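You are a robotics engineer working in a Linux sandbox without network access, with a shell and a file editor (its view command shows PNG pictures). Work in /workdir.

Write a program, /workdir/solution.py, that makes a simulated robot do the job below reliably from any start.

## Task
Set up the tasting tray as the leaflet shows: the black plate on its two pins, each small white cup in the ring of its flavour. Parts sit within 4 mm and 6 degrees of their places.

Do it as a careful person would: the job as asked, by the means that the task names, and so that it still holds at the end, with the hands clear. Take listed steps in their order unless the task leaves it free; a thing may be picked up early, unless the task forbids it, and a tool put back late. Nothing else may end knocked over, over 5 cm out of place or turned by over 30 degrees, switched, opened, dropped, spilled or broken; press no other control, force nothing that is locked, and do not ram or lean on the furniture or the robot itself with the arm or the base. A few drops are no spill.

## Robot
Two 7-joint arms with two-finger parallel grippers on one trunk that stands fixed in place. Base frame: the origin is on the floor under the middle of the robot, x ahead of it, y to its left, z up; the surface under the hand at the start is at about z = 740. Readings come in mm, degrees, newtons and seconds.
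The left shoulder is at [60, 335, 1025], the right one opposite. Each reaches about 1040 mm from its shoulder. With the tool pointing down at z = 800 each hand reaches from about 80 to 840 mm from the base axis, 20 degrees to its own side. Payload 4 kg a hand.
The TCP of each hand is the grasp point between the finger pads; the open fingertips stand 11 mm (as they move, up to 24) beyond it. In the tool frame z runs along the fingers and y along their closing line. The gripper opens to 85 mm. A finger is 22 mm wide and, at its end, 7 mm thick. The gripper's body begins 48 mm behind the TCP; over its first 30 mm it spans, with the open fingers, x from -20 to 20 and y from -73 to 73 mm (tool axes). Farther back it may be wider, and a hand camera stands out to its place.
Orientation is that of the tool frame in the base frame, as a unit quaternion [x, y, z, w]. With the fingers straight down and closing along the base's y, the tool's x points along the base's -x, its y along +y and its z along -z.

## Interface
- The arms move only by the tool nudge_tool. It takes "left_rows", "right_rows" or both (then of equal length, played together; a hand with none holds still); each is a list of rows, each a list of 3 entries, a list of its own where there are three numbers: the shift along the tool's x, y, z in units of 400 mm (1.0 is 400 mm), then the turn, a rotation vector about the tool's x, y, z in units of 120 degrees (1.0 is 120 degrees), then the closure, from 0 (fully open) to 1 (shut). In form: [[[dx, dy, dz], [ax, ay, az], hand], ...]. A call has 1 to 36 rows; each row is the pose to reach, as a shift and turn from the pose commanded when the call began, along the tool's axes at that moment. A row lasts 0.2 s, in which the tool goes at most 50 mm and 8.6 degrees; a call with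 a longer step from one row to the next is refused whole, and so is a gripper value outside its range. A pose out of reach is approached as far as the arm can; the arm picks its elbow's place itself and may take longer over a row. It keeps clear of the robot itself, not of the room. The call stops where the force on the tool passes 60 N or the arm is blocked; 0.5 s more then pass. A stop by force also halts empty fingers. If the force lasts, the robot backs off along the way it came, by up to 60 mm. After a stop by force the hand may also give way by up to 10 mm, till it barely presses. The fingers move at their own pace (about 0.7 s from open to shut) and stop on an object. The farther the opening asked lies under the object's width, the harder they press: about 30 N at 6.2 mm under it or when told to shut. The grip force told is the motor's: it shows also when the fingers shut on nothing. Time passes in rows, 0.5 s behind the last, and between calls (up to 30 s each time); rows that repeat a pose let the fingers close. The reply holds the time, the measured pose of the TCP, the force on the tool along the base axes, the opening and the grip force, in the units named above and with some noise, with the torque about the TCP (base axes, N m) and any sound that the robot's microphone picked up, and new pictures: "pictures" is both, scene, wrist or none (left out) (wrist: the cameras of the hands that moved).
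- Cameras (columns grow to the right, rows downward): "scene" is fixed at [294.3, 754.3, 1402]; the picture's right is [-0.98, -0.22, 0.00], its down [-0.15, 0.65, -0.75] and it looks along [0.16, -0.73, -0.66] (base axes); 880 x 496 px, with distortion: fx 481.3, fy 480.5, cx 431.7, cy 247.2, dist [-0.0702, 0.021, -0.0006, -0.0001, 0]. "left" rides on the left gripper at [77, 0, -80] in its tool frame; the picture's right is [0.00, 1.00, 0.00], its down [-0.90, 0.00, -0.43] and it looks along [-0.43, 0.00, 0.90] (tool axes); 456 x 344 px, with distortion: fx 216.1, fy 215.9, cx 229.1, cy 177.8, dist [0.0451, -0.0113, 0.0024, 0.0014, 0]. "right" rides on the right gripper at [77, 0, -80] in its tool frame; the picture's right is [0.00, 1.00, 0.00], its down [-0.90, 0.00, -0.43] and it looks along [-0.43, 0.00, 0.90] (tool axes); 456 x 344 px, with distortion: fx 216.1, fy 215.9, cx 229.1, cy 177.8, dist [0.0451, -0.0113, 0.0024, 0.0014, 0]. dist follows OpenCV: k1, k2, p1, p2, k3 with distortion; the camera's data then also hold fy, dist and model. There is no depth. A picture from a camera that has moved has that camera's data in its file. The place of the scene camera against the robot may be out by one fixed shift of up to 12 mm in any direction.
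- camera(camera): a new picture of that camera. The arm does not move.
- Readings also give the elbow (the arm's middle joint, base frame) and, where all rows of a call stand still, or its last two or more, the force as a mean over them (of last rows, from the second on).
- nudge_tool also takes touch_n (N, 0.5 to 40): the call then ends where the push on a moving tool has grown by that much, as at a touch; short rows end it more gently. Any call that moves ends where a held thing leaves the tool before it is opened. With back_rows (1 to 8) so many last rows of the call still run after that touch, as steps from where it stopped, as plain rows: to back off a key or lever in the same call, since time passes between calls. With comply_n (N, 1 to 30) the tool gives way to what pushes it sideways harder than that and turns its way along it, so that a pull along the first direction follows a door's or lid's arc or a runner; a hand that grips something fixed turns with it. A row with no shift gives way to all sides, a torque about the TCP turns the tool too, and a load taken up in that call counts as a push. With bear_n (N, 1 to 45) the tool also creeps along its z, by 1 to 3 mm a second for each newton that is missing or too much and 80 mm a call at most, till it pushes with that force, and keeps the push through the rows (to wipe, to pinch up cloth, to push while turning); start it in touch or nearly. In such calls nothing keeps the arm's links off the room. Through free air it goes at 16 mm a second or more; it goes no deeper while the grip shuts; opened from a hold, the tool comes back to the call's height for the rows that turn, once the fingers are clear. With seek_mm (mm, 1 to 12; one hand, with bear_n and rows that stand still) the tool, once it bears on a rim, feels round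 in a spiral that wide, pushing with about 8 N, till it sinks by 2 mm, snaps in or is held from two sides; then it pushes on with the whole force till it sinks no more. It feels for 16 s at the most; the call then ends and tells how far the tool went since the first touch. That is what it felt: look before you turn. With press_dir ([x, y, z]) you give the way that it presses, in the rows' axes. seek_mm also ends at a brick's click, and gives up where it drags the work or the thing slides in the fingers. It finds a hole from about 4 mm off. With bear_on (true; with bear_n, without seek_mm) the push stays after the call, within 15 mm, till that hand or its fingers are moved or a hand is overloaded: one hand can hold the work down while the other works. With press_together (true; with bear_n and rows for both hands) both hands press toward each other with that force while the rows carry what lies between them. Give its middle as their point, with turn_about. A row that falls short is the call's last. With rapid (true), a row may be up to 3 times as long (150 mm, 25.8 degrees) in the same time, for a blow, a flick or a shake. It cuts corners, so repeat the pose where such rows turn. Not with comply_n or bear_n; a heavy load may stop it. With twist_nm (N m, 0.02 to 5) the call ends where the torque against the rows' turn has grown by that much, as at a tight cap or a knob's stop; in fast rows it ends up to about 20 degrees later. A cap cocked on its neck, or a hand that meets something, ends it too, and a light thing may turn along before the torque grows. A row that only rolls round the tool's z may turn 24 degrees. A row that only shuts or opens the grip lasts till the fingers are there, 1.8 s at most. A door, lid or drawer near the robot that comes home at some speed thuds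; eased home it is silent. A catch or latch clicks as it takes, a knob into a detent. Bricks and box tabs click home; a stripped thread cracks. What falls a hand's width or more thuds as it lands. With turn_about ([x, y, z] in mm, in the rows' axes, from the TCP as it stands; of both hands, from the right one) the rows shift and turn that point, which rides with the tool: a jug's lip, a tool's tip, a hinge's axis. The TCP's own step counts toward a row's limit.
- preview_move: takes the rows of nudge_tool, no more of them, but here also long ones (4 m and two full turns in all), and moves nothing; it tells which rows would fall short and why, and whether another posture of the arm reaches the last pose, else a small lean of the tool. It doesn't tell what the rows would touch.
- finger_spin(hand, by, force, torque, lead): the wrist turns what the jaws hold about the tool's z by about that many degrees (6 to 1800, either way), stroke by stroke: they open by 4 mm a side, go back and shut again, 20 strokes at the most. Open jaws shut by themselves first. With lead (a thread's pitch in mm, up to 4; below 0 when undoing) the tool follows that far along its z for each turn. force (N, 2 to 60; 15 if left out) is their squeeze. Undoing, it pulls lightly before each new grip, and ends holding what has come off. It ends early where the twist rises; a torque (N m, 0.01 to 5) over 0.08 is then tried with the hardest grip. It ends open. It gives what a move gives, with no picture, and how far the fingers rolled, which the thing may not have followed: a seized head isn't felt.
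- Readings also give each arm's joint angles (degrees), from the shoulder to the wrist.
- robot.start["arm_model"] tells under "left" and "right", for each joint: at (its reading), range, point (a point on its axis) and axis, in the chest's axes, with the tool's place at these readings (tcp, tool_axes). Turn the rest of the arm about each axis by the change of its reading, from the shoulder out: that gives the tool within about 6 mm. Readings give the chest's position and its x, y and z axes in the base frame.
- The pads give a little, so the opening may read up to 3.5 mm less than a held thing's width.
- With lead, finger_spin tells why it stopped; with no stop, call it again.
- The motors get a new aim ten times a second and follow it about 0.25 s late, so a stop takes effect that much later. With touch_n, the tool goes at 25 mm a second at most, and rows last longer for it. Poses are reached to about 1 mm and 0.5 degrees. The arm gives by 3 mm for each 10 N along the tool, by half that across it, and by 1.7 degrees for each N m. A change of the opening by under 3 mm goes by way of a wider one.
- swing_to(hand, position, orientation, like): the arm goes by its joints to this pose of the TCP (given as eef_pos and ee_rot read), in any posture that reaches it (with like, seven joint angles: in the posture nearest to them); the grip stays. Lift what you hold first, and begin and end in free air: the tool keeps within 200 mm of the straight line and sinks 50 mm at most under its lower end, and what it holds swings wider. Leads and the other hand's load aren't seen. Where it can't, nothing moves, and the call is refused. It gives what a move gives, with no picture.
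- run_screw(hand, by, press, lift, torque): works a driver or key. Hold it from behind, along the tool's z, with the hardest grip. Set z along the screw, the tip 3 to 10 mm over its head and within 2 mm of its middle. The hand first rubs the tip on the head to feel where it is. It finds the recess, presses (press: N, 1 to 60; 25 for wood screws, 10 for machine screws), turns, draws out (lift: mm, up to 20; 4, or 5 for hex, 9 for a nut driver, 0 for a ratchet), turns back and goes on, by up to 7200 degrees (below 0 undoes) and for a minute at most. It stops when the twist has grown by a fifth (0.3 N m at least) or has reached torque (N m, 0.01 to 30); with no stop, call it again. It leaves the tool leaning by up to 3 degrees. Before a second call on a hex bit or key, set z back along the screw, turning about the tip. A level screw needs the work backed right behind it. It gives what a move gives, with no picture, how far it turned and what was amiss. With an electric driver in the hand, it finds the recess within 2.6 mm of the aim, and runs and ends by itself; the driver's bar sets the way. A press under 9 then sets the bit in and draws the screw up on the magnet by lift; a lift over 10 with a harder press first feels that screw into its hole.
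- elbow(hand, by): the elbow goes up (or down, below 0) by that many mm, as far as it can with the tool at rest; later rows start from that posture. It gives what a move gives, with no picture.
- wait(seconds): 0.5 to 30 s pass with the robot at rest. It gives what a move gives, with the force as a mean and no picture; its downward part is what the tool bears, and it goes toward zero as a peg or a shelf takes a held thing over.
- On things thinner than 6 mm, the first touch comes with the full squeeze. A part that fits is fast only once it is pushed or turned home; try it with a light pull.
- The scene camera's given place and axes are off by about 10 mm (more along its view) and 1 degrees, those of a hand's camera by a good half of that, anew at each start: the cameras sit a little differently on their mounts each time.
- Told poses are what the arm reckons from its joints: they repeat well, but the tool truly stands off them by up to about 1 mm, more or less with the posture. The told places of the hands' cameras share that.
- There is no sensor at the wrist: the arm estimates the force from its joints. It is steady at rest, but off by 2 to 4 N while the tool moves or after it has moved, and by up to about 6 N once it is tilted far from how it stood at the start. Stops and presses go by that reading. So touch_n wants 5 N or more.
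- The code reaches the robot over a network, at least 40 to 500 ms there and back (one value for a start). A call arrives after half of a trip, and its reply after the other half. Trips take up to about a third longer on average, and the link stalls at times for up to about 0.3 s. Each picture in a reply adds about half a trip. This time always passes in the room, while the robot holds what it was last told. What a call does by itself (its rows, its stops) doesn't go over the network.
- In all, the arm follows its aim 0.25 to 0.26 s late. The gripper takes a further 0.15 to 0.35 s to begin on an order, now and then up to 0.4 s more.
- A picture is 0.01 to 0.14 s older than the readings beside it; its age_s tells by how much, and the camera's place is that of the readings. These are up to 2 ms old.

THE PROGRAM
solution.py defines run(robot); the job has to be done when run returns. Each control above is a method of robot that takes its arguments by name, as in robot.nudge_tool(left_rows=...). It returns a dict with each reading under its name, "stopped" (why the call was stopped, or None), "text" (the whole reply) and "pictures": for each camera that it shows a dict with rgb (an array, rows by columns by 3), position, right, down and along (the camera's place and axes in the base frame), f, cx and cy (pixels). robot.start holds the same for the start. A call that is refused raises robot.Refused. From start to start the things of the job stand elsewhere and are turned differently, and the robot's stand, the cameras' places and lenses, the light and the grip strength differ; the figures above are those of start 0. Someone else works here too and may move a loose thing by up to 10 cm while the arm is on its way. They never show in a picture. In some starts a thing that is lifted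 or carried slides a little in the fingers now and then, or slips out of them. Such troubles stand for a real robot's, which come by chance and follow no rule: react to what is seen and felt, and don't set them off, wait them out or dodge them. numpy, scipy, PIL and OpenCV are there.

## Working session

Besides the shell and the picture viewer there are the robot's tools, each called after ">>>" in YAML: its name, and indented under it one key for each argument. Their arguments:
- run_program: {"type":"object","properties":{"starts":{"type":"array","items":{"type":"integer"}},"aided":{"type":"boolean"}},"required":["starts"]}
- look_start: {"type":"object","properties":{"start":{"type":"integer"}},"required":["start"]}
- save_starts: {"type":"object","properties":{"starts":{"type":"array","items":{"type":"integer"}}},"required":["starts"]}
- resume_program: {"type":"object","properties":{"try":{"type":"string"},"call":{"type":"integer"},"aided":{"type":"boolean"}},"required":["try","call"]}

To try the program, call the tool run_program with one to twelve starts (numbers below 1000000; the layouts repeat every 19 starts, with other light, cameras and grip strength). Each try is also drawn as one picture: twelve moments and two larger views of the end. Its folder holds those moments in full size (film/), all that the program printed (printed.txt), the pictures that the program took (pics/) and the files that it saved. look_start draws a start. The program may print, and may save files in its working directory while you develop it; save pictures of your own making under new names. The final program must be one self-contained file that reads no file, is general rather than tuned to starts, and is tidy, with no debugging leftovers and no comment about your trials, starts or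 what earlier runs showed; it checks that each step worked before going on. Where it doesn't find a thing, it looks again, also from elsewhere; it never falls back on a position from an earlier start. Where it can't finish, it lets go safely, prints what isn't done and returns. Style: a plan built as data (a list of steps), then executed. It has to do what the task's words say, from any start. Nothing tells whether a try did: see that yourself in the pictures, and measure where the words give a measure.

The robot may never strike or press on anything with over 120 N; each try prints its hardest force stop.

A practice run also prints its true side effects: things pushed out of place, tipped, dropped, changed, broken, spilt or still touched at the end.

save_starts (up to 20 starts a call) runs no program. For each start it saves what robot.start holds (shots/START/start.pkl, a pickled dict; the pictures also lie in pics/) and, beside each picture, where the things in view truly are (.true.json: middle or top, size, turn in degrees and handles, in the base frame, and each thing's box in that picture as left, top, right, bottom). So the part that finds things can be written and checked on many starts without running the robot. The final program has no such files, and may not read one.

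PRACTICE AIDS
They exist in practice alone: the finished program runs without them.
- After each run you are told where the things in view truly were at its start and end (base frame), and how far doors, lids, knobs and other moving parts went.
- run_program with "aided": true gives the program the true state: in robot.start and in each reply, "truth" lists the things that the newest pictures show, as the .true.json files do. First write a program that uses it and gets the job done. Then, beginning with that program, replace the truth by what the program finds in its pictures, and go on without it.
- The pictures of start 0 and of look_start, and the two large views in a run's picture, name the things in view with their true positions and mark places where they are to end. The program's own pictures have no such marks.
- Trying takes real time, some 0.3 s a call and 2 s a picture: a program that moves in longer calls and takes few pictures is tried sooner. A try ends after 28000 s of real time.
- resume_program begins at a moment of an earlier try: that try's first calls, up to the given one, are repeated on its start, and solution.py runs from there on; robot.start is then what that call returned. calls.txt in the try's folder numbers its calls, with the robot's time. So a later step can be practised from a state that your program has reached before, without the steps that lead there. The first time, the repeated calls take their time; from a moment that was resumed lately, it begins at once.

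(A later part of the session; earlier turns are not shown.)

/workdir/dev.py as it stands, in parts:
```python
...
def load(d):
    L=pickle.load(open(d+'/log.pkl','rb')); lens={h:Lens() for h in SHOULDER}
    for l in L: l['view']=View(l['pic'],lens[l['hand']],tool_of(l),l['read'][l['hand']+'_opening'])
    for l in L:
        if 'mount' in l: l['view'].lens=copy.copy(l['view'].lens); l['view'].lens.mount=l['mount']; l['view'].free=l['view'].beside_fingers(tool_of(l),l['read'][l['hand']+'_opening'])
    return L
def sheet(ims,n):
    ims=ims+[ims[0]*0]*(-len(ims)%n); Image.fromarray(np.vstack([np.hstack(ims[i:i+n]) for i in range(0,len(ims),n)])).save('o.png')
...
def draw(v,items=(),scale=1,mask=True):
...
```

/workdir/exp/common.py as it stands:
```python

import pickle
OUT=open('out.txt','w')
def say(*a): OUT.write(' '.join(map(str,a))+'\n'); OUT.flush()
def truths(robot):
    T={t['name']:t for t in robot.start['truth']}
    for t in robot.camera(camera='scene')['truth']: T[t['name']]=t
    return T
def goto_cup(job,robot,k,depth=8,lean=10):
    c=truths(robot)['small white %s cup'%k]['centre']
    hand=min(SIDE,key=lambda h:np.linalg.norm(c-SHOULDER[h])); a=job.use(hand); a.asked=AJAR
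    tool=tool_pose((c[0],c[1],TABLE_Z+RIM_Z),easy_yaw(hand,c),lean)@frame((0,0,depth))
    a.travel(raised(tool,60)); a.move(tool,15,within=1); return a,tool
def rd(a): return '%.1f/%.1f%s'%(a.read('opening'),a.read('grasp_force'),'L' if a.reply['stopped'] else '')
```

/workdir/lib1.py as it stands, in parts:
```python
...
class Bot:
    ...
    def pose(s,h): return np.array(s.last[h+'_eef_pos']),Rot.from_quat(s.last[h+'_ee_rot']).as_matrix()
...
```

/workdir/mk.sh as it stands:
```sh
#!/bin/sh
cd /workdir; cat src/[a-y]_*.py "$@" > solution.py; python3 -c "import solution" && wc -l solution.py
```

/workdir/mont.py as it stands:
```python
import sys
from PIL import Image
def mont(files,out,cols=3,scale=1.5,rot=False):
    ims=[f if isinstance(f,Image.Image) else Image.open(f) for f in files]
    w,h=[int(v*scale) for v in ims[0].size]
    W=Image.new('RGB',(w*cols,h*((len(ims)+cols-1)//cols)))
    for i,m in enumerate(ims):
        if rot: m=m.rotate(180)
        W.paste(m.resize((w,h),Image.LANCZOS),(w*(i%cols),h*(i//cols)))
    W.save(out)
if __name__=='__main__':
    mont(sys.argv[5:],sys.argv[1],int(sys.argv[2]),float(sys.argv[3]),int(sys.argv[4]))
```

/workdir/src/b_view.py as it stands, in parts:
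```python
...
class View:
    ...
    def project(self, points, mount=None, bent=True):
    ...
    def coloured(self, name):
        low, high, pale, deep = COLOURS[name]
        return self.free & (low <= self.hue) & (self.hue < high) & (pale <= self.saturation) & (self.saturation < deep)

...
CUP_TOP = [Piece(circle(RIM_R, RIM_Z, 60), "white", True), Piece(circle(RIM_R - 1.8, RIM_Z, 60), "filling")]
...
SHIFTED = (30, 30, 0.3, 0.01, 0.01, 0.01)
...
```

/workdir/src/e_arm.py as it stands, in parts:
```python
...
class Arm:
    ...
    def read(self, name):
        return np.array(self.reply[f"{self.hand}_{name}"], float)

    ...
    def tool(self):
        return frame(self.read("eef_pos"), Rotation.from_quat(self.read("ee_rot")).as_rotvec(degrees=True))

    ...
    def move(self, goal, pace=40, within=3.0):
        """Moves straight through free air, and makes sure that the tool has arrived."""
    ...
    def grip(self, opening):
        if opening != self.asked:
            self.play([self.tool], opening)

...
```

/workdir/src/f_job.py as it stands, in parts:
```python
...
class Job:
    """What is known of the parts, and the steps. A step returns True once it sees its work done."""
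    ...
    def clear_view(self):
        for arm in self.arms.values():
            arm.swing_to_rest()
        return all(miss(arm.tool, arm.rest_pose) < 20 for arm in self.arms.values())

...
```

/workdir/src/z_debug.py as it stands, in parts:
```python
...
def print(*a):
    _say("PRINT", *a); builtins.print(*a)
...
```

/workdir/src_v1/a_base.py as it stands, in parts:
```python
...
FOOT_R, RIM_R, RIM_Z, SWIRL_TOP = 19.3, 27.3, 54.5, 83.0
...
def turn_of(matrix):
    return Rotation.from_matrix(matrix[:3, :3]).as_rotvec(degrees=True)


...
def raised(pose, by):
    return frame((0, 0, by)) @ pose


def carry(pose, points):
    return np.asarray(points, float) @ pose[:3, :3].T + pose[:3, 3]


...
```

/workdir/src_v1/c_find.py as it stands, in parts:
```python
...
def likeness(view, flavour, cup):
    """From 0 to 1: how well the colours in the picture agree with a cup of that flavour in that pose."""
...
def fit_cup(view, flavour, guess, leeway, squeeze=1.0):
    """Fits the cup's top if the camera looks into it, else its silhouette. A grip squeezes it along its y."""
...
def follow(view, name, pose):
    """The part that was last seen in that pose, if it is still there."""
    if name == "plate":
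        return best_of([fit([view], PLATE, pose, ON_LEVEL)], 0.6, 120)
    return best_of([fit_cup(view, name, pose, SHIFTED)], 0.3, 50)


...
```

```bash
cd /workdir; for d in runs/02[6789]_start* runs/03[012]_start*; do echo == $d; cut -c1-420 $d/out.txt | head -10; done
```

```text
== runs/026_start1
22.4 0 t1.90 13.5,7.3 3.8,4.3 5.3,5.6 4.5,4.7 6.4,7.0 5.0,4.8 5.0,4.7
22.4 1 t2.00 3.9,4.7 5.4,5.2 4.3,4.6 5.4,5.1 6.8,7.0 7.3,6.7 5.3,5.2
22.4 2 t2.30 3.9,4.1 7.0,7.6 3.8,4.5 6.9,7.5 6.6,6.5 4.2,4.7 4.6,4.5
22.4 3 t2.50 4.8,4.2 5.3,5.2 5.0,5.3 4.1,4.0 4.7,4.3 4.7,4.7 7.1,7.4
22.4 4 t2.70 7.2,7.1 4.0,4.9 6.9,6.6 4.3,5.0 7.3,7.0 7.1,7.1 5.0,5.7
19.5 0 t2.10 22.0,21.7 22.4,22.4 21.5,21.6 22.3,21.8 22.0,22.6 22.1,22.6 22.5,22.8
19.5 1 t2.40 22.7,22.8 22.4,22.1 22.5,22.2 21.4,21.9 22.8,22.0 22.9,22.9 22.0,22.6
19.5 2 t2.50 22.4,21.6 22.3,22.2 22.5,22.1 22.1,22.3 22.2,22.8 22.3,22.3 22.5,22.3
19.5 3 t2.60 22.8,22.4 22.0,21.4 21.7,21.1 22.5,22.7 22.2,22.4 22.9,22.1 21.4,21.7
19.5 4 t2.90 22.0,22.3 21.7,21.4 22.0,22.5 21.4,21.2 21.6,22.0 21.5,22.0 22.1,22.9
== runs/027_start1
straw 1: 49.9/12.8 (1.6) 47.6/27.2 | 1: 49.1/0.1 (1.4) 49.1/0.0
green 1: 51.2/13.7 (1.4) 51.2/11.1 | 1: 51.2/11.9 (1.5) 51.2/12.0 | 1: 51.5/8.2 (1.4) 51.2/9.4 | 1: 50.7/13.8 (1.6) 51.2/10.7 | 6: 49.7/2.2L (3.3) 49.1/1.4 | 6: 49.1/1.4 (2.2) 49.7/1.9 | 6: 49.7/1.7 (2.1) 49.7/1.4 | 6: 48.4/0.0L (4.6) 48.9/0.1
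mango 1: 52.0/9.2 (1.6) 51.2/10.9 | 1: 51.5/8.3 (1.4) 51.2/9.3 | 1: 51.5/1.7L (2.8) 49.1/1.0 | 1: 49.7/0.3 (2.2) 49.7/0.9
== runs/027_start9
straw 1: 49.1/12.4 (1.6) 49.9/7.1 | 1: 49.7/12.0 (1.6) 49.1/0.0
green 1: 51.2/11.7 (1.6) 51.2/9.7 | 1: 51.5/7.7 (1.6) 51.2/10.4 | 1: 51.5/9.2 (1.7) 51.5/9.5 | 1: 50.4/12.2 (1.7) 51.2/7.8 | 6: 50.7/6.7 (3.3) 50.7/6.4 | 6: 50.7/6.6 (3.6) 50.4/8.3 | 6: 50.7/6.3 (4.4) 50.4/8.7 | 6: 49.9/10.9 (2.4) 50.4/8.5
mango 1: 50.7/13.5 (1.6) 51.2/9.3 | 1: 51.5/7.4 (1.6) 51.2/9.3 | 1: 51.5/7.1 (1.6) 51.2/10.1 | 1: 50.4/13.8 (1.5) 51.2/8.3 | 6: 59.5/0.1 (4.1) 49.1/1.9 | 6: 45.5/19.3 (2.9) 49.7/0.5
== runs/028_start1
== runs/029_start1
5.5 0.7+0.0 0.7+-0.0 0.6+-0.3 1.3+0.0 1.2+-0.0 1.3+-0.0 1.2+0.0 1.3+-0.0 1.2+-0.0
11.3 0.8+0.0 0.6+0.0 0.3+0.3 0.7+0.0 0.8+-0.0 0.9+-0.0 0.6+0.1 2.0+-0.1 1.1+-0.0
16.3 1.9+0.1 1.5+-0.1 0.8+0.0 1.3+-0.0 0.9+-0.0 0.7+0.1 1.2+0.0 0.6+-0.0 0.7+-0.0
26.3 0.9+0.0 1.1+-0.0 1.3+-0.0 1.0+0.0 1.0+0.1 1.3+-0.0 1.4+-0.2 0.9+0.0 1.5+0.0
35.3 1.2+0.1 0.3+0.0 0.4+0.1 0.8+0.1 0.4+0.1 0.8+0.0 1.0+0.0 0.8+0.0 0.7+-0.2
== runs/030_start1
straw 55.6/0.8 55.1/1.1 55.1/1.0 55.6/0.7u12 55.1/0.9 54.1/3.2 54.1/2.7 54.1/3.4 54.1/3.5 54.1/3.0
green 55.1/0.8u6 55.1/0.5u4 55.1/0.1u2z 55.6/0.4u2 55.6/0.1u2z 54.1/1.9 51.5/23.5u0z
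mango 55.1/0.8u1 55.1/0.7u2 55.1/0.1u1z 55.6/0.5u1z 55.6/0.3u1z 54.1/2.3u0 54.3/0.0L!u0z
== runs/030_start14
straw 55.6/0.5u1z 55.6/0.4u2z 54.8/1.0 55.2/0.2u8 55.2/0.2u3 54.0/2.0 54.0/0.1Lu0z
green 55.6/1.3u8 55.6/0.0u3z 55.6/0.1u1z 54.8/1.1 55.2/0.6u5 53.6/3.7z
mango 55.2/0.6u5z 55.2/0.3u10z 55.6/0.2u5 55.6/0.2u1z 54.8/0.8 53.6/3.8 54.0/1.9 54.0/0.1Lu0z
== runs/030_start3
straw 55.5/0.3u11z 55.5/0.1u2 55.5/0.0u2z 54.8/0.2 54.8/0.7u11 53.6/0.1Lu1z
green 55.5/0.4u0z 55.5/0.2u2z 54.8/0.6 54.8/0.7 55.1/0.5u7 54.0/0.1Lu0z
mango 55.1/1.3 55.5/0.7z 55.5/1.7 55.1/1.4 55.1/0.4 54.0/2.7 54.0/0.0Lu0z
== runs/031_start1
straw a 51.5/10.8(3.1)10.6 50.4/2.4L(3.0)2.3 49.9/3.7(3.2)3.9 50.4/1.7(3.1)2.1 49.9/0.1L(2.4)0.0
green b 53.3/1.7L(2.6)0.1
mango c 52.0/8.1(3.2)8.2 52.0/0.0L(3.4)0.8
== runs/031_start9
straw a 52.0/8.4(3.3)8.5 52.0/8.9(3.3)8.8 52.0/7.7(3.2)8.6 51.5/10.2(3.3)10.2 49.1/1.1L(3.0)0.0
green b 52.0/7.8(3.2)7.9 51.5/8.3(3.2)8.7 52.0/7.8(3.3)8.0 51.5/7.9(3.4)8.6 51.5/8.3(3.3)8.1 51.5/8.5(3.4)8.3 51.5/7.7(3.3)7.4 51.5/8.2(3.3)8.0
mango c 52.0/10.2(3.3)10.2 52.0/9.1(3.3)8.0 52.0/8.0(3.3)9.2 52.0/8.4(3.3)8.7 51.5/8.6(3.3)8.4 51.5/8.4(3.2)8.4 51.5/8.5(3.4)8.3 51.5/8.8(3.3)9.1
== runs/032_start1
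[] 49.1/0.0(1.60) [] 49.1/0.1(1.40) ['rapid'] 49.1/0.1(1.40) ['twist_nm'] 49.1/0.0(1.40) ['touch_n'] 49.1/0.1L(1.10) ['touch_n'] 49.1/0.1(1.40) ['comply_n'] 49.1/0.0(1.40)
```

```bash
cd /workdir; cat > exp/e11.py <<'E'
def run(robot):
    job=Job(robot); job.clear_view()
    def call(ops,poses,**kw):
        t=a.reply['time']; st=[np.linalg.inv(a.tool)@p for p in poses]
        a.reply=robot.nudge_tool(**{a.hand+'_rows':[[(s[:3,3]/400).tolist(),(turn_of(s)/120).tolist(),1-o/85.3] for s,o in zip(st,ops)]},**kw)
        return a.reply['time']-t
    for k,by,f in (('strawberry',-6,8),('green tea',-200,8),('mango',-400,6)):
        for i in range(3):
            try: a,tool=goto_cup(job,robot,k,lean=0)
            except Trouble as e: say(e,rd(job.arm))
        for n in range(3):
            call([76]*3,[a.tool]*3); a.move(tool,within=1); t=a.reply['time']
            a.reply=robot.finger_spin(hand=a.hand,by=by,force=f,lead=-0.1)
            say(k,rd(a),'%.1f'%(a.reply['time']-t),np.round(a.tool[:3,3]-tool[:3,3],1),[l for l in a.reply['text'].split('\n') if not l.startswith(('left_','right_','chest','time'))], a.reply['stopped'])
            if a.read('opening')<56:
                T=a.tool; call([49.7]*8,[raised(T,z) for z in (3,6,9,12,9,6,3,0)]); say(' >',rd(a))
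        a.asked=50; a.grip(76)
E
./mk.sh exp/common.py exp/e11.py
```

```text
1084 solution.py
```

>>> run_program:
  starts: [1]
  aided: true

```text
start 1: the program ran to its end; ended at 319 s after 83 calls; force stops 0; side effects: taste strawberry broken; taste green tea broken; picture: runs/039_start1/film.png
truly, at the start (base frame, mm): wooden tasting board middle [684.0, 129.0, 767.0], turned -115.0 degrees; black ring plate middle [610.0, 473.0, 761.0], turned -8.0 degrees; small white chocolate cup middle [481.0, 116.0, 779.0], turned -93.0 degrees; small white strawberry cup middle [724.0, -246.0, 780.0], turned -29.0 degrees; small white green tea cup middle [623.0, -296.0, 781.0], turned -169.0 degrees; small white mango cup middle [788.0, -119.0, 782.0], turned -151.0 degrees
truly, at the end (base frame, mm): wooden tasting board middle [684.0, 129.0, 767.0], turned -115.0 degrees; black ring plate middle [610.0, 473.0, 761.0], turned -8.0 degrees; small white chocolate cup middle [481.0, 116.0, 779.0], turned -93.0 degrees; small white strawberry cup middle [723.0, -246.0, 780.0], turned -17.0 degrees; small white green tea cup middle [620.0, -300.0, 781.0], turned 147.0 degrees; small white mango cup middle [788.0, -119.0, 782.0], turned -151.0 degrees; spoon carton middle [970.0, -310.0, 770.0], turned -96.0 degrees
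```

```bash
cd /workdir; cat $(ls -d runs/* | tail -1)/out.txt | cut -c1-600
```

```text
strawberry 50.4/0.1 5.3 [-0.5 -0.1  2.7] ['fingers rolled: -6.0', 'strokes: 1'] None
 > 50.4/0.0
strawberry 37.7/0.1 5.7 [0.  0.1 1. ] ['fingers rolled: -6.0', 'strokes: 1'] None
 > 49.7/0.0
strawberry 35.9/0.0 5.3 [0.1 0.  0.1] ['fingers rolled: -6.0', 'strokes: 1'] None
 > 49.9/0.1
green tea 55.6/0.0 27.3 [1.9 0.2 6.7] ['fingers rolled: -200.0', 'strokes: 3'] None
 > 49.7/0.1
green tea 42.4/0.1 26.0 [0.7 0.5 1.7] ['fingers rolled: -200.0', 'strokes: 3'] None
 > 49.1/0.0
green tea 37.2/0.1 26.6 [-0.1 -0.2  1.4] ['fingers rolled: -200.0', 'strokes: 3'] None
 > 49.9/0.1
the right arm does not reach its aim 75.9/0.0
the right arm does not reach its aim 75.9/0.1
the right arm does not reach its aim 75.9/0.0
mango 42.9/0.0 43.7 [ 0.2 -0.1  4. ] ['fingers rolled: -400.0', 'strokes: 4'] None
 > 49.7/0.0
mango 23.9/34.1L 10.3 [ 0.2 -0.8  5.8] ['fingers rolled: -190.0', 'strokes: 2', 'stopped: it has come off its thread and is still held'] it has come off its thread and is still held
 > 49.7/0.1
mango 35.6/0.1 41.9 [ 0.1 -0.4  1. ] ['fingers rolled: -400.0', 'strokes: 4'] None
 > 49.7/0.0
```

```bash
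cd /workdir; for d in runs/02[2345]_start*; do echo == $d; cut -c1-330 $d/out.txt | head -10; done; grep -h "grip ask 51.5\|pinch ask 51.5" runs/*/out.txt | awk '{print $5"/"$6}' | tr '\n' ' '
```

```text
== runs/022_start107
 pic 0 find_parts/survey r T20
   find_cup choco s0.92 l168 [520.6 -21.  740. ] y4 t0.0 err [-4.4  1.   2. ] yaw -0.0 truetilt 0
   find_cup straw s0.86 l84 [372.2  62.4 740. ] y1 t0.0 err [-3.8 -1.6  1. ] yaw 0.0 truetilt 0
   find_cup green s0.78 l153 [546.8  61.3 740. ] y3 t0.0 err [-5.2  0.3 -0. ] yaw -0.0 truetilt 0
   find_board board s0.96 l246 [563.5 224.6 740. ] y85 t0.0 err [-6.5  2.6 -0. ] yaw 0.3 truetilt 0
 pic 1 find_parts/survey r T26
   find_cup green s0.81 l69 [549.   59.3 740. ] y1 t0.0 err [-3.  -1.7  0. ] yaw -0.0 truetilt 0
 pic 2 find_parts/survey l T36
   find_cup straw s0.85 l126 [379.6  66.7 757. ] y-2 t0.0 err [ 3.6  2.7 18. ] yaw -0.0 truetilt 0
   find_cup green s0.79 l159 [555.8  64.8 757. ] y2 t0.0 err [ 3.8  3.8 17. ] yaw -0.0 truetilt 0
== runs/022_start11
 pic 0 find_parts/survey r T15
   find_cup choco s0.89 l171 [473.2 -28.  757. ] y3 t0.0 err [ 3.2  1.  19. ] yaw 0.0 truetilt 0
   find_cup straw s0.91 l216 [ 562.4 -140.6  757. ] y5 t0.0 err [-0.6  4.4 18. ] yaw 0.0 truetilt 0
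   find_cup green s0.83 l152 [ 407.2 -239.8  757. ] y5 t0.0 err [ 5.2  9.2 17. ] yaw -0.0 truetilt 0
   find_board board s0.96 l306 [668.7  71.4 740. ] y1 t0.0 err [ 1.7  7.4 -0. ] yaw 89.9 truetilt 0
 pic 1 find_parts/survey r T21
   find_cup straw s0.82 l138 [ 564.2 -138.7  740. ] y-1 t0.0 err [1.2 6.3 1. ] yaw 0.0 truetilt 0
   find_cup green s0.83 l105 [ 415.  -239.7  757. ] y1 t0.0 err [13.   9.3 17. ] yaw -0.0 truetilt 0
   find_cup mango s0.85 l192 [ 748.  -256.8  740. ] y-1 t0.0 err [ 1.   6.2 -1. ] yaw 0.0 truetilt 0
 pic 2 find_parts/survey l T33
== runs/022_start118
 pic 0 find_parts/survey r T14
   find_cup choco s0.83 l180 [ 608.4 -384.4  757. ] y-2 t0.0 err [ 4.4 -5.4 19. ] yaw 0.0 truetilt 0
   find_cup mango s0.81 l213 [ 540.6 -175.1  757. ] y-1 t0.0 err [ 4.6 -5.1 16. ] yaw 0.0 truetilt 0
   find_board board s0.91 l234 [686.5  85.8 740. ] y52 t0.0 err [6.5 4.8 0. ] yaw -179.9 truetilt 0
 pic 1 find_parts/survey r T19
   find_cup choco s0.83 l132 [ 608.  -384.4  757. ] y0 t0.0 err [ 4.  -5.4 19. ] yaw 0.0 truetilt 0
   find_cup straw s0.77 l195 [ 785.6 -369.3  757. ] y-3 t0.0 err [ 4.6 -6.3 18. ] yaw 0.0 truetilt 0
   find_cup green s0.77 l225 [ 758.3 -222.   757. ] y0 t0.0 err [ 4.3 -5.  17. ] yaw -0.0 truetilt 0
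   find_cup mango s0.83 l123 [ 540.7 -175.2  757. ] y-1 t0.0 err [ 4.7 -5.2 16. ] yaw 0.0 truetilt 0
 pic 2 find_parts/survey l T29
== runs/022_start14
 pic 0 find_parts/survey r T20
   find_cup choco s0.88 l126 [408.2 -83.8 740. ] y4 t0.0 err [-1.8  5.2  2. ] yaw 0.0 truetilt 0
   find_cup straw s0.66 l138 [599.9  52.2 740. ] y-2 t0.0 err [-2.1  4.2  1. ] yaw -0.0 truetilt 0
 pic 1 find_parts/survey r T25
   find_cup choco s0.83 l96 [410.5 -83.1 740. ] y1 t0.0 err [0.5 5.9 2. ] yaw 0.0 truetilt 0
   find_cup straw s0.85 l126 [600.2  52.2 740. ] y-0 t0.0 err [-1.8  4.2  1. ] yaw -0.0 truetilt 0
   find_cup green s0.89 l216 [ 730.8 -148.   757. ] y5 t0.0 err [-5.2  3.  17. ] yaw -0.0 truetilt 0
   find_cup mango s0.83 l174 [714.3 -22.2 740. ] y-1 t0.0 err [-2.7  4.8 -1. ] yaw 0.0 truetilt 0
 pic 2 find_parts/survey l T37
   find_cup straw s0.82 l167 [605.1  42.6 740. ] y-0 t0.0 err [ 3.1 -5.4  1. ] yaw -0.0 truetilt 0
== runs/022_start16
 pic 0 find_parts/survey r T15
   find_cup choco s0.86 l207 [611.1  11.2 757. ] y5 t0.0 err [ 5.1 -7.8 19. ] yaw -0.0 truetilt 0
   find_cup straw s0.91 l219 [ 579.  -124.6  757. ] y5 t0.0 err [ 5.  -3.6 18. ] yaw -0.0 truetilt 0
   find_cup mango s0.71 l60 [378.9   1.5 740. ] y1 t0.0 err [ 6.9  1.5 -1. ] yaw 0.0 truetilt 0
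   find_board board s1.00 l249 [586.7 216.8 740. ] y38 t0.0 err [ 8.7  5.8 -0. ] yaw -89.7 truetilt 0
 pic 1 find_parts/survey r T21
   find_cup choco s0.88 l159 [616.5  11.  757. ] y1 t0.0 err [10.5 -8.  19. ] yaw -0.0 truetilt 0
   find_cup straw s0.89 l159 [ 584.8 -124.5  757. ] y3 t0.0 err [10.8 -3.5 18. ] yaw -0.0 truetilt 0
   find_cup green s0.84 l225 [ 752.1 -230.2  757. ] y6 t0.0 err [ 5.1 -0.2 17. ] yaw -0.0 truetilt 0
 pic 2 find_parts/survey l T33
== runs/022_start17
 pic 0 find_parts/survey r T15
   find_cup choco s0.87 l195 [605.2   6.6 740. ] y-2 t0.0 err [2.2 9.6 2. ] yaw -0.0 truetilt 0
   find_cup straw s0.88 l237 [ 638.3 -227.6  757. ] y7 t0.0 err [-2.7 10.4 18. ] yaw -0.0 truetilt 0
   find_cup green s0.86 l225 [ 569.1 -104.5  757. ] y5 t0.0 err [-0.9  5.5 17. ] yaw 0.0 truetilt 0
   find_cup mango s0.78 l108 [365.7 110.4 740. ] y0 t0.0 err [-0.3 11.4 -1. ] yaw 0.0 truetilt 0
   find_board board s1.00 l309 [551. 174. 740.] y0 t0.0 err [ 1. 14.  0.] yaw 90.2 truetilt 0
 pic 1 find_parts/survey r T23
   find_cup choco s0.86 l129 [603.4   6.7 740. ] y-0 t0.0 err [0.4 9.7 2. ] yaw -0.0 truetilt 0
   find_cup straw s0.87 l175 [ 643.9 -228.1  757. ] y4 t0.0 err [ 2.9  9.9 18. ] yaw -0.0 truetilt 0
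   find_cup green s0.84 l135 [ 574.4 -104.2  757. ] y1 t0.0 err [ 4.4  5.8 17. ] yaw 0.0 truetilt 0
== runs/022_start2
 pic 0 find_parts/survey r T16
   find_cup straw s0.84 l204 [591.8  12.  757. ] y5 t0.0 err [-0.2  2.  18. ] yaw 0.0 truetilt 0
 pic 1 find_parts/survey r T20
   find_cup choco s0.92 l222 [ 751.5 -180.3  757. ] y5 t0.0 err [-0.5  6.7 19. ] yaw -0.0 truetilt 0
   find_cup straw s0.84 l153 [596.8  11.5 757. ] y3 t0.0 err [ 4.8  1.5 18. ] yaw 0.0 truetilt 0
   find_cup green s0.79 l201 [768.5  40.4 757. ] y4 t0.0 err [-0.5  1.4 17. ] yaw 0.0 truetilt 0
 pic 2 find_parts/survey l T30
   find_plate plate s1.00 l432 [652.2 515.6 748.1] y-2 t0.8 err [ 1.4 -5.2  8.1] yaw -0.3 truetilt 0
   find_board board s0.98 l429 [545. 232. 740.] y78 t0.0 err [-1. -9.  0.] yaw 89.1 truetilt 0
 pic 3 find_parts/survey l T36
== runs/022_start3
 pic 0 find_parts/survey r T17
   find_cup straw s0.85 l114 [ 322.7 -153.6  757. ] y2 t0.0 err [ 4.7  2.4 18. ] yaw 0.0 truetilt 0
   find_cup green s0.80 l178 [ 512.9 -297.3  757. ] y2 t0.0 err [ 2.9  3.7 17. ] yaw 0.0 truetilt 0
   find_cup mango s0.85 l225 [658.5 -54.2 757. ] y2 t0.0 err [ 0.5  0.8 16. ] yaw -0.0 truetilt 0
   find_board board s0.97 l357 [431.1  18.7 740. ] y84 t0.0 err [1.1 7.7 0. ] yaw 0.1 truetilt 0
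 pic 1 find_parts/survey r T23
   find_cup choco s0.87 l219 [ 753.1 -214.3  757. ] y5 t0.0 err [ 1.1  2.7 19. ] yaw -0.0 truetilt 0
   find_cup straw s0.82 l90 [ 309.1 -153.   740. ] y-0 t0.0 err [-8.9  3.   1. ] yaw 0.0 truetilt 0
   find_cup green s0.85 l63 [ 514.7 -297.2  757. ] y2 t0.0 err [ 4.7  3.8 17. ] yaw 0.0 truetilt 0
   find_cup mango s0.87 l171 [660.4 -54.4 757. ] y2 t0.0 err [ 2.4  0.6 16. ] yaw -0.0 truetilt 0
== runs/022_start5
 pic 0 find_parts/survey r T15
   find_cup choco s0.87 l168 [ 499.1 -298.8  740. ] y-0 t0.0 err [-0.9 -2.8  2. ] yaw 0.0 truetilt 0
   find_cup straw s0.84 l126 [ 331.5 -136.4  757. ] y2 t0.0 err [ 6.5 -3.4 18. ] yaw 0.0 truetilt 0
   find_cup green s0.86 l189 [508.7 -82.6 757. ] y3 t0.0 err [-0.3 -5.6 17. ] yaw -0.0 truetilt 0
   find_cup mango s0.87 l208 [606.1 -32.6 757. ] y2 t0.0 err [-3.9 -8.6 16. ] yaw 0.0 truetilt 0
   find_board board s0.97 l303 [496.1 174.9 740. ] y4 t0.0 err [0.1 2.9 0. ] yaw 89.7 truetilt 0
 pic 1 find_parts/survey r T23
   find_cup choco s0.87 l93 [ 499.3 -298.3  740. ] y-2 t0.0 err [-0.7 -2.3  2. ] yaw 0.0 truetilt 0
   find_cup straw s0.84 l86 [ 322.9 -134.2  740. ] y-0 t0.0 err [-2.1 -1.2  1. ] yaw 0.0 truetilt 0
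   find_cup green s0.83 l120 [515.8 -82.3 757. ] y1 t0.0 err [ 6.8 -5.3 17. ] yaw -0.0 truetilt 0
== runs/022_start7
 pic 0 find_parts/survey r T15
   find_cup choco s0.85 l228 [ 632.8 -206.6  740. ] y-1 t0.0 err [-9.2  7.4  2. ] yaw 0.0 truetilt 0
   find_cup straw s0.89 l207 [572.1 -63.6 757. ] y4 t0.0 err [-11.9   3.4  18. ] yaw -0.0 truetilt 0
   find_cup green s0.53 l102 [692.5 144.3 741.4] y-1 t1.7 err [-9.2  9.1  1.4] yaw -0.0 truetilt 0
   find_cup mango s0.48 l81 [706.2 -84.8 742.7] y-0 t0.4 err [-10.    7.    1.7] yaw 0.0 truetilt 0
   find_board board s0.86 l354 [455.1 135.3 740. ] y85 t0.0 err [-8.9  9.3  0. ] yaw -0.3 truetilt 0
 pic 1 find_parts/survey r T23
   find_cup choco s0.86 l168 [ 632.3 -206.4  740. ] y1 t0.0 err [-9.7  7.6  2. ] yaw 0.0 truetilt 0
   find_cup straw s0.84 l150 [578.7 -63.2 757. ] y3 t0.0 err [-5.3  3.8 18. ] yaw -0.0 truetilt 0
   find_cup green s0.83 l150 [692.3 130.7 757. ] y3 t0.0 err [-9.7 -3.3 17. ] yaw -0.0 truetilt 0
== runs/022_start8
 pic 0 find_parts/survey r T16
   find_cup choco s0.88 l132 [448.6  48.5 740. ] y3 t0.0 err [0.6 8.5 2. ] yaw -0.0 truetilt 0
   find_cup green s0.80 l192 [593.4  -8.7 740. ] y2 t0.0 err [-1.6  7.3 -0. ] yaw -0.0 truetilt 0
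   find_cup mango s0.84 l147 [424.7 -70.2 740. ] y1 t0.0 err [-0.3  9.8 -1. ] yaw -0.0 truetilt 0
   find_board board s0.91 l219 [582.5 235.5 740. ] y18 t0.0 err [ 1.5 10.5 -0. ] yaw -90.5 truetilt 0
 pic 1 find_parts/survey r T23
   find_cup green s0.81 l144 [595.   -7.6 740. ] y1 t0.0 err [ 0.   8.4 -0. ] yaw -0.0 truetilt 0
   find_cup mango s0.82 l99 [426.3 -69.2 740. ] y-0 t0.0 err [ 1.3 10.8 -1. ] yaw -0.0 truetilt 0
 pic 2 find_parts/survey l T34
   find_cup choco s0.83 l138 [446.7  40.5 740. ] y2 t0.0 err [-1.3  0.5  2. ] yaw -0.0 truetilt 0
== runs/022_start9
 pic 0 find_parts/survey r T21
   find_cup straw s0.87 l164 [424.6  -0.7 757. ] y2 t0.0 err [-0.4 -1.7 18. ] yaw 0.0 truetilt 0
   find_cup mango s0.85 l171 [562.4  76.9 740. ] y-2 t0.0 err [-3.6  5.9 -1. ] yaw -0.0 truetilt 0
   find_board board s1.00 l213 [458.1 264.2 740. ] y3 t0.0 err [-2.9  9.2  0. ] yaw -0.5 truetilt 0
 pic 1 find_parts/survey r T27
   find_cup choco s0.91 l201 [776.9 -70.8 740. ] y1 t0.0 err [-4.1  5.2  2. ] yaw -0.0 truetilt 0
   find_cup green s0.85 l153 [730.5 169.9 757. ] y1 t0.0 err [-5.5 -9.1 17. ] yaw 0.0 truetilt 0
   find_cup mango s0.82 l120 [561.7  77.  740. ] y-0 t0.0 err [-4.3  6.  -1. ] yaw -0.0 truetilt 0
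 pic 2 find_parts/survey l T40
   find_cup straw s0.81 l121 [425.9  -4.9 740. ] y0 t0.0 err [ 0.9 -5.9  1. ] yaw 0.0 truetilt 0
== runs/023_start1
straw 85: 52.5/8.7 (1.4) 51.5/11.0 51.5/10.6 51.5/10.8 | 66: 51.2/10.9 (1.4) 51.5/8.7 51.5/8.3 51.5/8.3 | 76: 51.2/11.0 (1.5) 51.5/7.8 51.5/8.0 51.5/7.8 | 60: 46.0/19.7 (1.6) 49.9/0.1 49.9/0.4 49.9/0.1
green 85: 51.2/12.9 (1.4) 51.5/8.0 51.5/8.7 51.5/8.3 | 66: 51.2/12.4 (1.5) 51.5/9.9 51.5/8.8 51.5/9.4 | 76: 50.7/13.4 (1.4) 51.5/9.5 51.2/8.9 51.2/9.1 | 60: 51.2/9.8 (1.4) 51.5/7.7 51.5/8.1 51.5/7.6 | 85: 50.7/13.2 (1.5) 51.5/8.2 51.5/8.2 51.5/8.3 | 66: 51.2/7.4 (1.5) 51.5/7.7 51.5/8.0 51.5/8.1
mango 85: 50.4/11.7 (1.5) 49.9/0.1 49.9/0.2 49.9/0.0
== runs/023_start107
straw 85: 52.1/9.7 (1.6) 52.1/9.5 52.1/9.7 52.1/9.0 | 66: 52.5/8.8 (1.5) 52.5/9.6 52.5/9.5 52.5/9.6 | 76: 52.5/9.0 (1.6) 52.5/9.3 52.5/9.5 52.5/9.4 | 60: 52.5/8.9 (1.5) 52.5/9.3 52.5/8.6 52.5/9.4 | 85: 52.5/8.6 (1.5) 52.5/8.7 52.5/8.4 52.5/8.6 | 66: 52.5/8.3 (1.5) 52.5/8.7 52.5/8.7 52.5/8.5
green 85: 52.5/9.1 (1.6) 52.5/9.2 52.5/8.5 52.5/9.4 | 66: 52.5/8.9 (1.5) 52.5/9.2 52.5/9.1 52.5/9.0 | 76: 52.5/8.2 (1.5) 52.5/8.5 52.5/8.5 52.5/9.2 | 60: 52.5/9.3 (1.5) 52.5/8.8 52.5/8.5 52.5/9.0 | 85: 52.1/8.4 (1.5) 52.1/8.6 52.1/8.4 52.1/8.6 | 66: 52.5/9.5 (1.5) 52.5/9.2 52.5/8.6 52.5/8.6
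mango 85: 52.1/7.7 (1.5) 52.1/7.9 52.1/8.4 52.1/8.4 | 66: 52.1/8.4 (1.5) 52.1/8.0 52.1/8.9 52.1/8.5 | 76: 52.1/8.1 (1.6) 52.1/8.2 52.1/9.0 52.1/8.7 | 60: 52.1/9.1 (1.5) 52.1/9.0 52.1/9.8 52.1/9.2 | 85: 51.7/7.8 (1.5) 52.1/8.6 52.1/8.8 52.1/8.9 | 66: 52.1/9.0 (1.5) 52.1/9.3 52.1/8.9 52.1/9.1
== runs/023_start3
straw 85: 52.5/8.6 (1.3) 52.2/10.6 52.2/10.1 52.2/9.9 | 66: 52.5/8.8 (1.3) 52.2/10.3 52.2/9.9 52.2/10.4 | 76: 52.5/8.1 (1.3) 52.2/9.6 52.2/10.0 52.2/9.5 | 60: 52.5/10.7 (1.3) 52.2/10.4 52.2/9.8 52.2/10.1 | 85: 52.5/8.1 (1.5) 52.2/9.7 52.2/9.8 52.2/9.9 | 66: 52.2/11.4 (1.3) 52.2/9.0 52.2/9.6 52.2/10.1
green 85: 52.5/9.1 (1.3) 52.2/12.8 52.2/12.2 52.2/12.7 | 66: 52.5/11.2 (1.3) 52.5/10.7 52.5/9.4 52.5/10.5 | 76: 52.5/9.5 (1.4) 52.5/10.1 52.5/9.9 52.5/9.6 | 60: 52.5/11.7 (1.3) 52.5/10.5 52.5/10.7 52.5/9.6 | 85: 52.5/8.8 (1.2) 52.2/12.5 52.2/12.5 52.2/12.0 | 66: 52.2/9.2 (1.3) 52.2/10.5 52.2/10.0 52.2/9.9
mango 85: 52.5/8.1 (1.3) 52.2/11.9 52.2/12.0 52.2/11.4 | 66: 52.2/11.2 (1.3) 52.2/11.4 52.2/11.4 52.2/11.5 | 76: 52.5/9.1 (1.2) 52.2/10.4 52.2/10.1 52.2/10.1 | 60: 52.2/11.8 (1.3) 52.2/12.7 52.2/11.9 52.2/12.4 | 85: 51.1/13.8 (1.3) 51.4/11.0 51.4/9.8 51.4/9.7 | 66: 50.7/13.3 (1.3) 50.0/0.9 49.6/0.5 49.6/0.7
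== runs/023_start9
straw 85: 52.0/7.6 (1.6) 52.0/8.7 52.0/8.0 52.0/7.9 | 66: 52.0/7.3 (1.6) 52.0/7.9 52.0/8.3 52.0/8.7 | 76: 52.0/6.6 (1.6) 52.0/8.2 52.0/8.4 52.0/8.4 | 60: 51.5/11.0 (1.6) 51.5/9.8 51.5/10.1 51.5/9.6 | 85: 50.7/10.6 (1.6) 51.2/8.5 51.2/8.5 51.2/8.3 | 66: 50.7/10.2 (1.6) 51.2/8.4 51.2/8.6 51.2/8.1
green 85: 50.7/13.2 (1.6) 51.5/6.6 51.5/6.1 51.5/5.9 | 66: 51.5/5.8 (1.6) 51.5/6.1 51.5/6.1 51.5/5.9 | 76: 51.2/9.0 (1.6) 51.5/7.1 51.5/6.7 51.5/7.1 | 60: 51.2/9.2 (1.7) 51.5/6.3 51.5/7.1 51.5/6.6 | 85: 50.7/12.5 (1.7) 51.2/8.5 51.2/7.8 51.2/7.7 | 66: 51.2/8.7 (3.1) 51.2/7.7 51.2/8.2 51.2/7.7
mango 85: 51.2/12.8 (1.5) 52.0/8.4 52.0/8.5 52.0/8.3 | 66: 52.0/7.1 (1.6) 52.0/8.3 52.0/8.9 52.0/8.8 | 76: 52.0/7.4 (1.7) 52.0/8.4 52.0/8.6 52.0/8.6 | 60: 52.0/12.0 (1.5) 51.5/10.8 51.5/11.0 51.5/11.0 | 85: 52.0/8.2 (1.7) 51.5/8.7 51.5/9.0 51.5/8.7 | 66: 52.0/9.4 (1.6) 52.0/8.2 52.0/8.5 52.0/8.9
== runs/024_start1
knob 22.6 6.4,6.2 4.1,3.6 3.1,3.7 4.7,4.5 3.0,3.2 3.3,3.1 3.3,3.5 3.4,3.3 3.7,3.2 2.9,3.6 13.2,4.0 3.4,3.5
knob 21.8 9.1,9.9 7.1,6.9 5.8,6.1 6.5,6.5 10.1,10.1 7.2,7.4 6.5,7.4 6.6,6.8 6.1,6.5 10.7,9.2 6.2,7.3 6.5,6.0
knob 20.5 16.3,15.7 16.2,16.3 16.5,17.1 17.1,17.1 16.6,16.2 16.9,16.3 16.0,16.3 16.7,16.8 16.5,16.4 16.6,16.4 17.2,15.8 16.8,16.8
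choc 54.5 55.1/3.2,55.1/2.5 55.1/2.9,55.1/2.1 55.1/0.8,55.1/1.2 69.9/0.1,55.1/1.4 55.1/2.9,55.1/2.9 55.1/0.2,55.1/0.9
choc 53.5 54.9/4.6,54.9/4.7 54.3/7.3,54.1/24.9 53.6/1.2,53.6/1.0 64.7/2.3,54.1/0.1 54.1/0.5,54.1/0.0 53.6/1.3,53.6/1.4
choc 52 53.3/7.2,53.3/7.3 53.3/4.4,53.3/4.4 52.8/12.2,52.0/0.1 52.0/0.0,52.0/0.1 52.0/0.0,52.0/0.1 52.0/0.0,52.0/0.0
strawberry 54.5 54.1/0.0L,54.1/0.0,54.1/0.0 54.1/0.0,54.1/0.0,54.1/0.0 54.1/0.1,54.1/0.0,54.1/0.1 54.1/0.1,54.1/0.3,54.1/0.2 54.3/0.1,54.3/0.1,54.3/0.0 54.3/0.0,54.3/0.1,54.3/0.1
green tea 53 53.6/4.7,53.6/5.0,53.6/5.0 53.3/4.6,53.6/3.5,53.6/4.2 53.3/3.5,53.3/4.1,53.3/3.9 49.9/21.0,53.3/0.1,53.3/0.0 53.3/0.4,53.3/0.1,53.3/0.2 53.3/0.0,53.3/0.1,53.3/0.0
mango 51 48.1/21.8,52.5/0.1,51.5/0.1 51.5/0.0,51.5/0.0,51.5/0.1 51.5/0.0,51.5/0.0,51.5/0.0 51.5/0.0,51.5/0.0,51.5/0.0 51.5/0.1,51.5/0.1,51.5/0.1 50.4/0.1,50.4/0.0,50.4/0.2
== runs/024_start3
knob 22.6 2.6,2.5 3.2,3.0 3.4,2.8 4.1,4.2 4.0,3.9 3.7,3.8 3.9,4.0 3.6,3.9 3.3,3.5 3.5,3.6 3.5,3.5 3.8,3.7
knob 21.8 7.3,7.1 10.7,10.6 10.6,10.0 10.2,10.1 10.8,9.7 10.0,10.3 7.2,6.5 10.2,9.8 7.6,7.3 7.1,6.8 14.7,7.4 11.9,7.8
knob 20.5 15.0,14.9 14.9,14.1 14.6,15.2 14.2,14.1 14.4,14.6 14.2,14.4 14.4,14.0 14.6,14.8 15.0,14.3 14.0,14.0 14.9,13.8 14.0,14.5
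choc 54.5 55.1/2.6,55.1/3.3 55.1/3.8,55.1/3.0 55.1/3.2,55.1/3.1 50.0/16.9,54.4/0.1 54.4/0.0,54.4/0.0 54.4/0.0,54.4/0.1
choc 53.5 53.6/0.0,53.6/0.2 53.6/0.0,53.6/0.1 53.6/0.0,53.6/0.1 53.6/0.1,53.6/0.0 53.6/0.1,53.6/0.1 53.6/0.0,53.6/0.1
choc 52 52.5/0.2,52.5/0.0 52.5/0.1,52.5/0.1 52.5/0.1,52.5/0.0 52.5/0.0,52.5/0.0 52.5/0.1,52.5/0.0 51.4/0.1,51.4/0.1
strawberry 54.5 52.5/25.7,54.4/0.1,54.4/0.2 54.4/0.0,54.4/0.0,54.4/0.2 54.4/0.0,54.4/0.0,54.4/0.1 54.8/0.1,54.8/0.0,54.8/0.0 54.8/0.0,54.8/0.0,54.8/0.1 54.8/0.0,54.8/0.1,54.8/0.0
green tea 53 54.0/3.4,54.0/3.1,54.0/3.5 54.0/3.4,54.0/3.8,54.0/3.2 54.0/3.1,54.0/3.4,54.0/3.3 52.5/0.0L,52.9/0.0,52.9/0.4 52.9/0.1,52.9/0.3,52.9/0.1 52.9/0.0,52.9/0.0,52.9/0.0
mango 51 53.3/7.3,53.3/6.9,53.3/7.1 52.9/7.0,52.9/6.4,52.9/6.8 51.4/25.0,51.4/0.0,51.4/0.1 51.4/0.1,51.4/0.0,51.4/0.1 51.4/0.1,51.4/0.1,51.4/0.1 51.4/0.0,51.4/0.1,51.4/0.0
== runs/025_start1
single t1.20 49.1,49.1 49.1,49.1 49.1,49.1 49.1,49.1 49.7,49.1 49.7,49.7 49.7,49.7 49.7,49.7 49.7,49.7 49.7,49.7
far t1.30 49.1,49.1 49.1,49.1 49.1,49.1 49.1,49.1 49.1,49.1 49.1,49.1 49.1,49.1 49.1,49.1 49.1,49.1 49.1,49.1
bigmove t1.20 49.1,49.1 49.1,49.1 49.1,49.1 49.1,49.1 49.1,49.1 49.1,49.1 49.1,49.1 49.1,49.1 49.1,49.1 49.1,49.1
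bigmove66 t1.25 49.1,49.1 49.1,49.1 49.1,49.1 49.1,49.1 49.7,49.7 49.7,49.7 49.7,49.7 49.7,49.7 49.7,49.7 49.7,49.7
late t1.20 49.7,49.7 49.7,49.7 49.7,49.7 49.7,49.7 49.7,49.7 49.7,49.7 49.7,49.7 49.7,49.7 49.7,49.7 49.7,49.7
short t1.30 54.9,54.9 54.9,54.9 54.9,54.9 54.9,54.9 54.9,54.9 54.9,54.9 54.9,54.9 54.9,54.9 54.9,54.9 54.9,54.9
ramp t0.70 49.7,49.7 49.7,49.7 49.7,49.7 49.1,49.1 49.9,49.9 49.7,49.7 49.1,49.1 49.9,49.9 49.7,49.7 49.1,49.1
open t1.25 60.3,60.3 60.3,60.3 60.3,60.3 60.3,60.3 60.3,60.3 60.3,60.3 60.3,60.3 60.3,60.3 60.3,60.3 60.3,60.3
shut t1.30 10.4,10.4 9.9,9.9 9.9,9.9 9.9,9.9 10.4,10.4 9.6,9.6 9.6,9.6 9.9,9.9 9.6,9.6 9.6,9.6
small t1.35 49.9,49.9 49.9,49.9 49.7,49.7 49.7,49.7 49.7,49.7 49.9,49.9 49.9,49.9 50.4,50.4 49.9,49.9 49.9,49.9
54.4/f12.4 54.5/f11.3 54.7/f11.3 54.3/f15.0 54.8/f9.8 54.5/f11.0 54.8/f11.6 54.4/f10.9 54.5/f13.3 55.3/f8.4 54.0/f11.4 55.2/f8.9 54.8/f10.6 54.8/f6.8 54.0/f11.2 55.2/f9.4 54.0/f12.9 54.4/f12.0 54.3/f13.6 54.1/f11.1 54.8/f11.1 54.4/f9.5 54.0/f11.7 55.1/f9.3 54.5/f12.1 
```

```bash
cd /workdir; cat > t.py <<'E'
from dev import *
L=load('runs/036_start6')
v=L[36]['view']; p=follow(v,'strawberry',L[36]['known']['strawberry']); print(p.support,p.length)
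v=L[37]['view']; f=fit_cup(v,'strawberry',p.pose,SHIFTED); print(f.support,f.length,likeness(v,'strawberry',f.pose),likeness(v,'strawberry',p.pose),f.pose[:3,3]-p.pose[:3,3])
for q in [(0,0,75),(10,0,66),(0,15,62),(0,-20,57),(RIM_R,0,RIM_Z),(0,RIM_R,RIM_Z)]:
    x,y=np.round(v.project(carry(p.pose,q))).astype(int); y=min(y,343); print(q,v.rgb[y,x],v.hue[y,x].round(),v.saturation[y,x].round(2))
im=draw(v,[(f.pose,CUP_TOP)],1,False); m=np.dstack([v.coloured('strawberry')*255]*3).astype(np.uint8)
sheet([np.clip(im*2.0,0,255).astype(np.uint8),m],2)
E
python3 t.py
```

```text
0.5180829179246484 218.89319
0.27559186717670175 134.04044 0.7093321589229328 0.6760185707415807 [-0.48  2.01  0.23]
(0, 0, 75) [0.34 0.21 0.26] 22.0 0.43
(10, 0, 66) [0.35 0.22 0.25] 18.0 0.45
(0, 15, 62) [0.33 0.17 0.2 ] 13.0 0.56
(0, -20, 57) [0.38 0.2  0.22] 8.0 0.54
(27.3, 0, 54.5) [0.2  0.18 0.17] -36.0 0.09
(0, 27.3, 54.5) [0.43 0.39 0.37] -26.0 0.09
```

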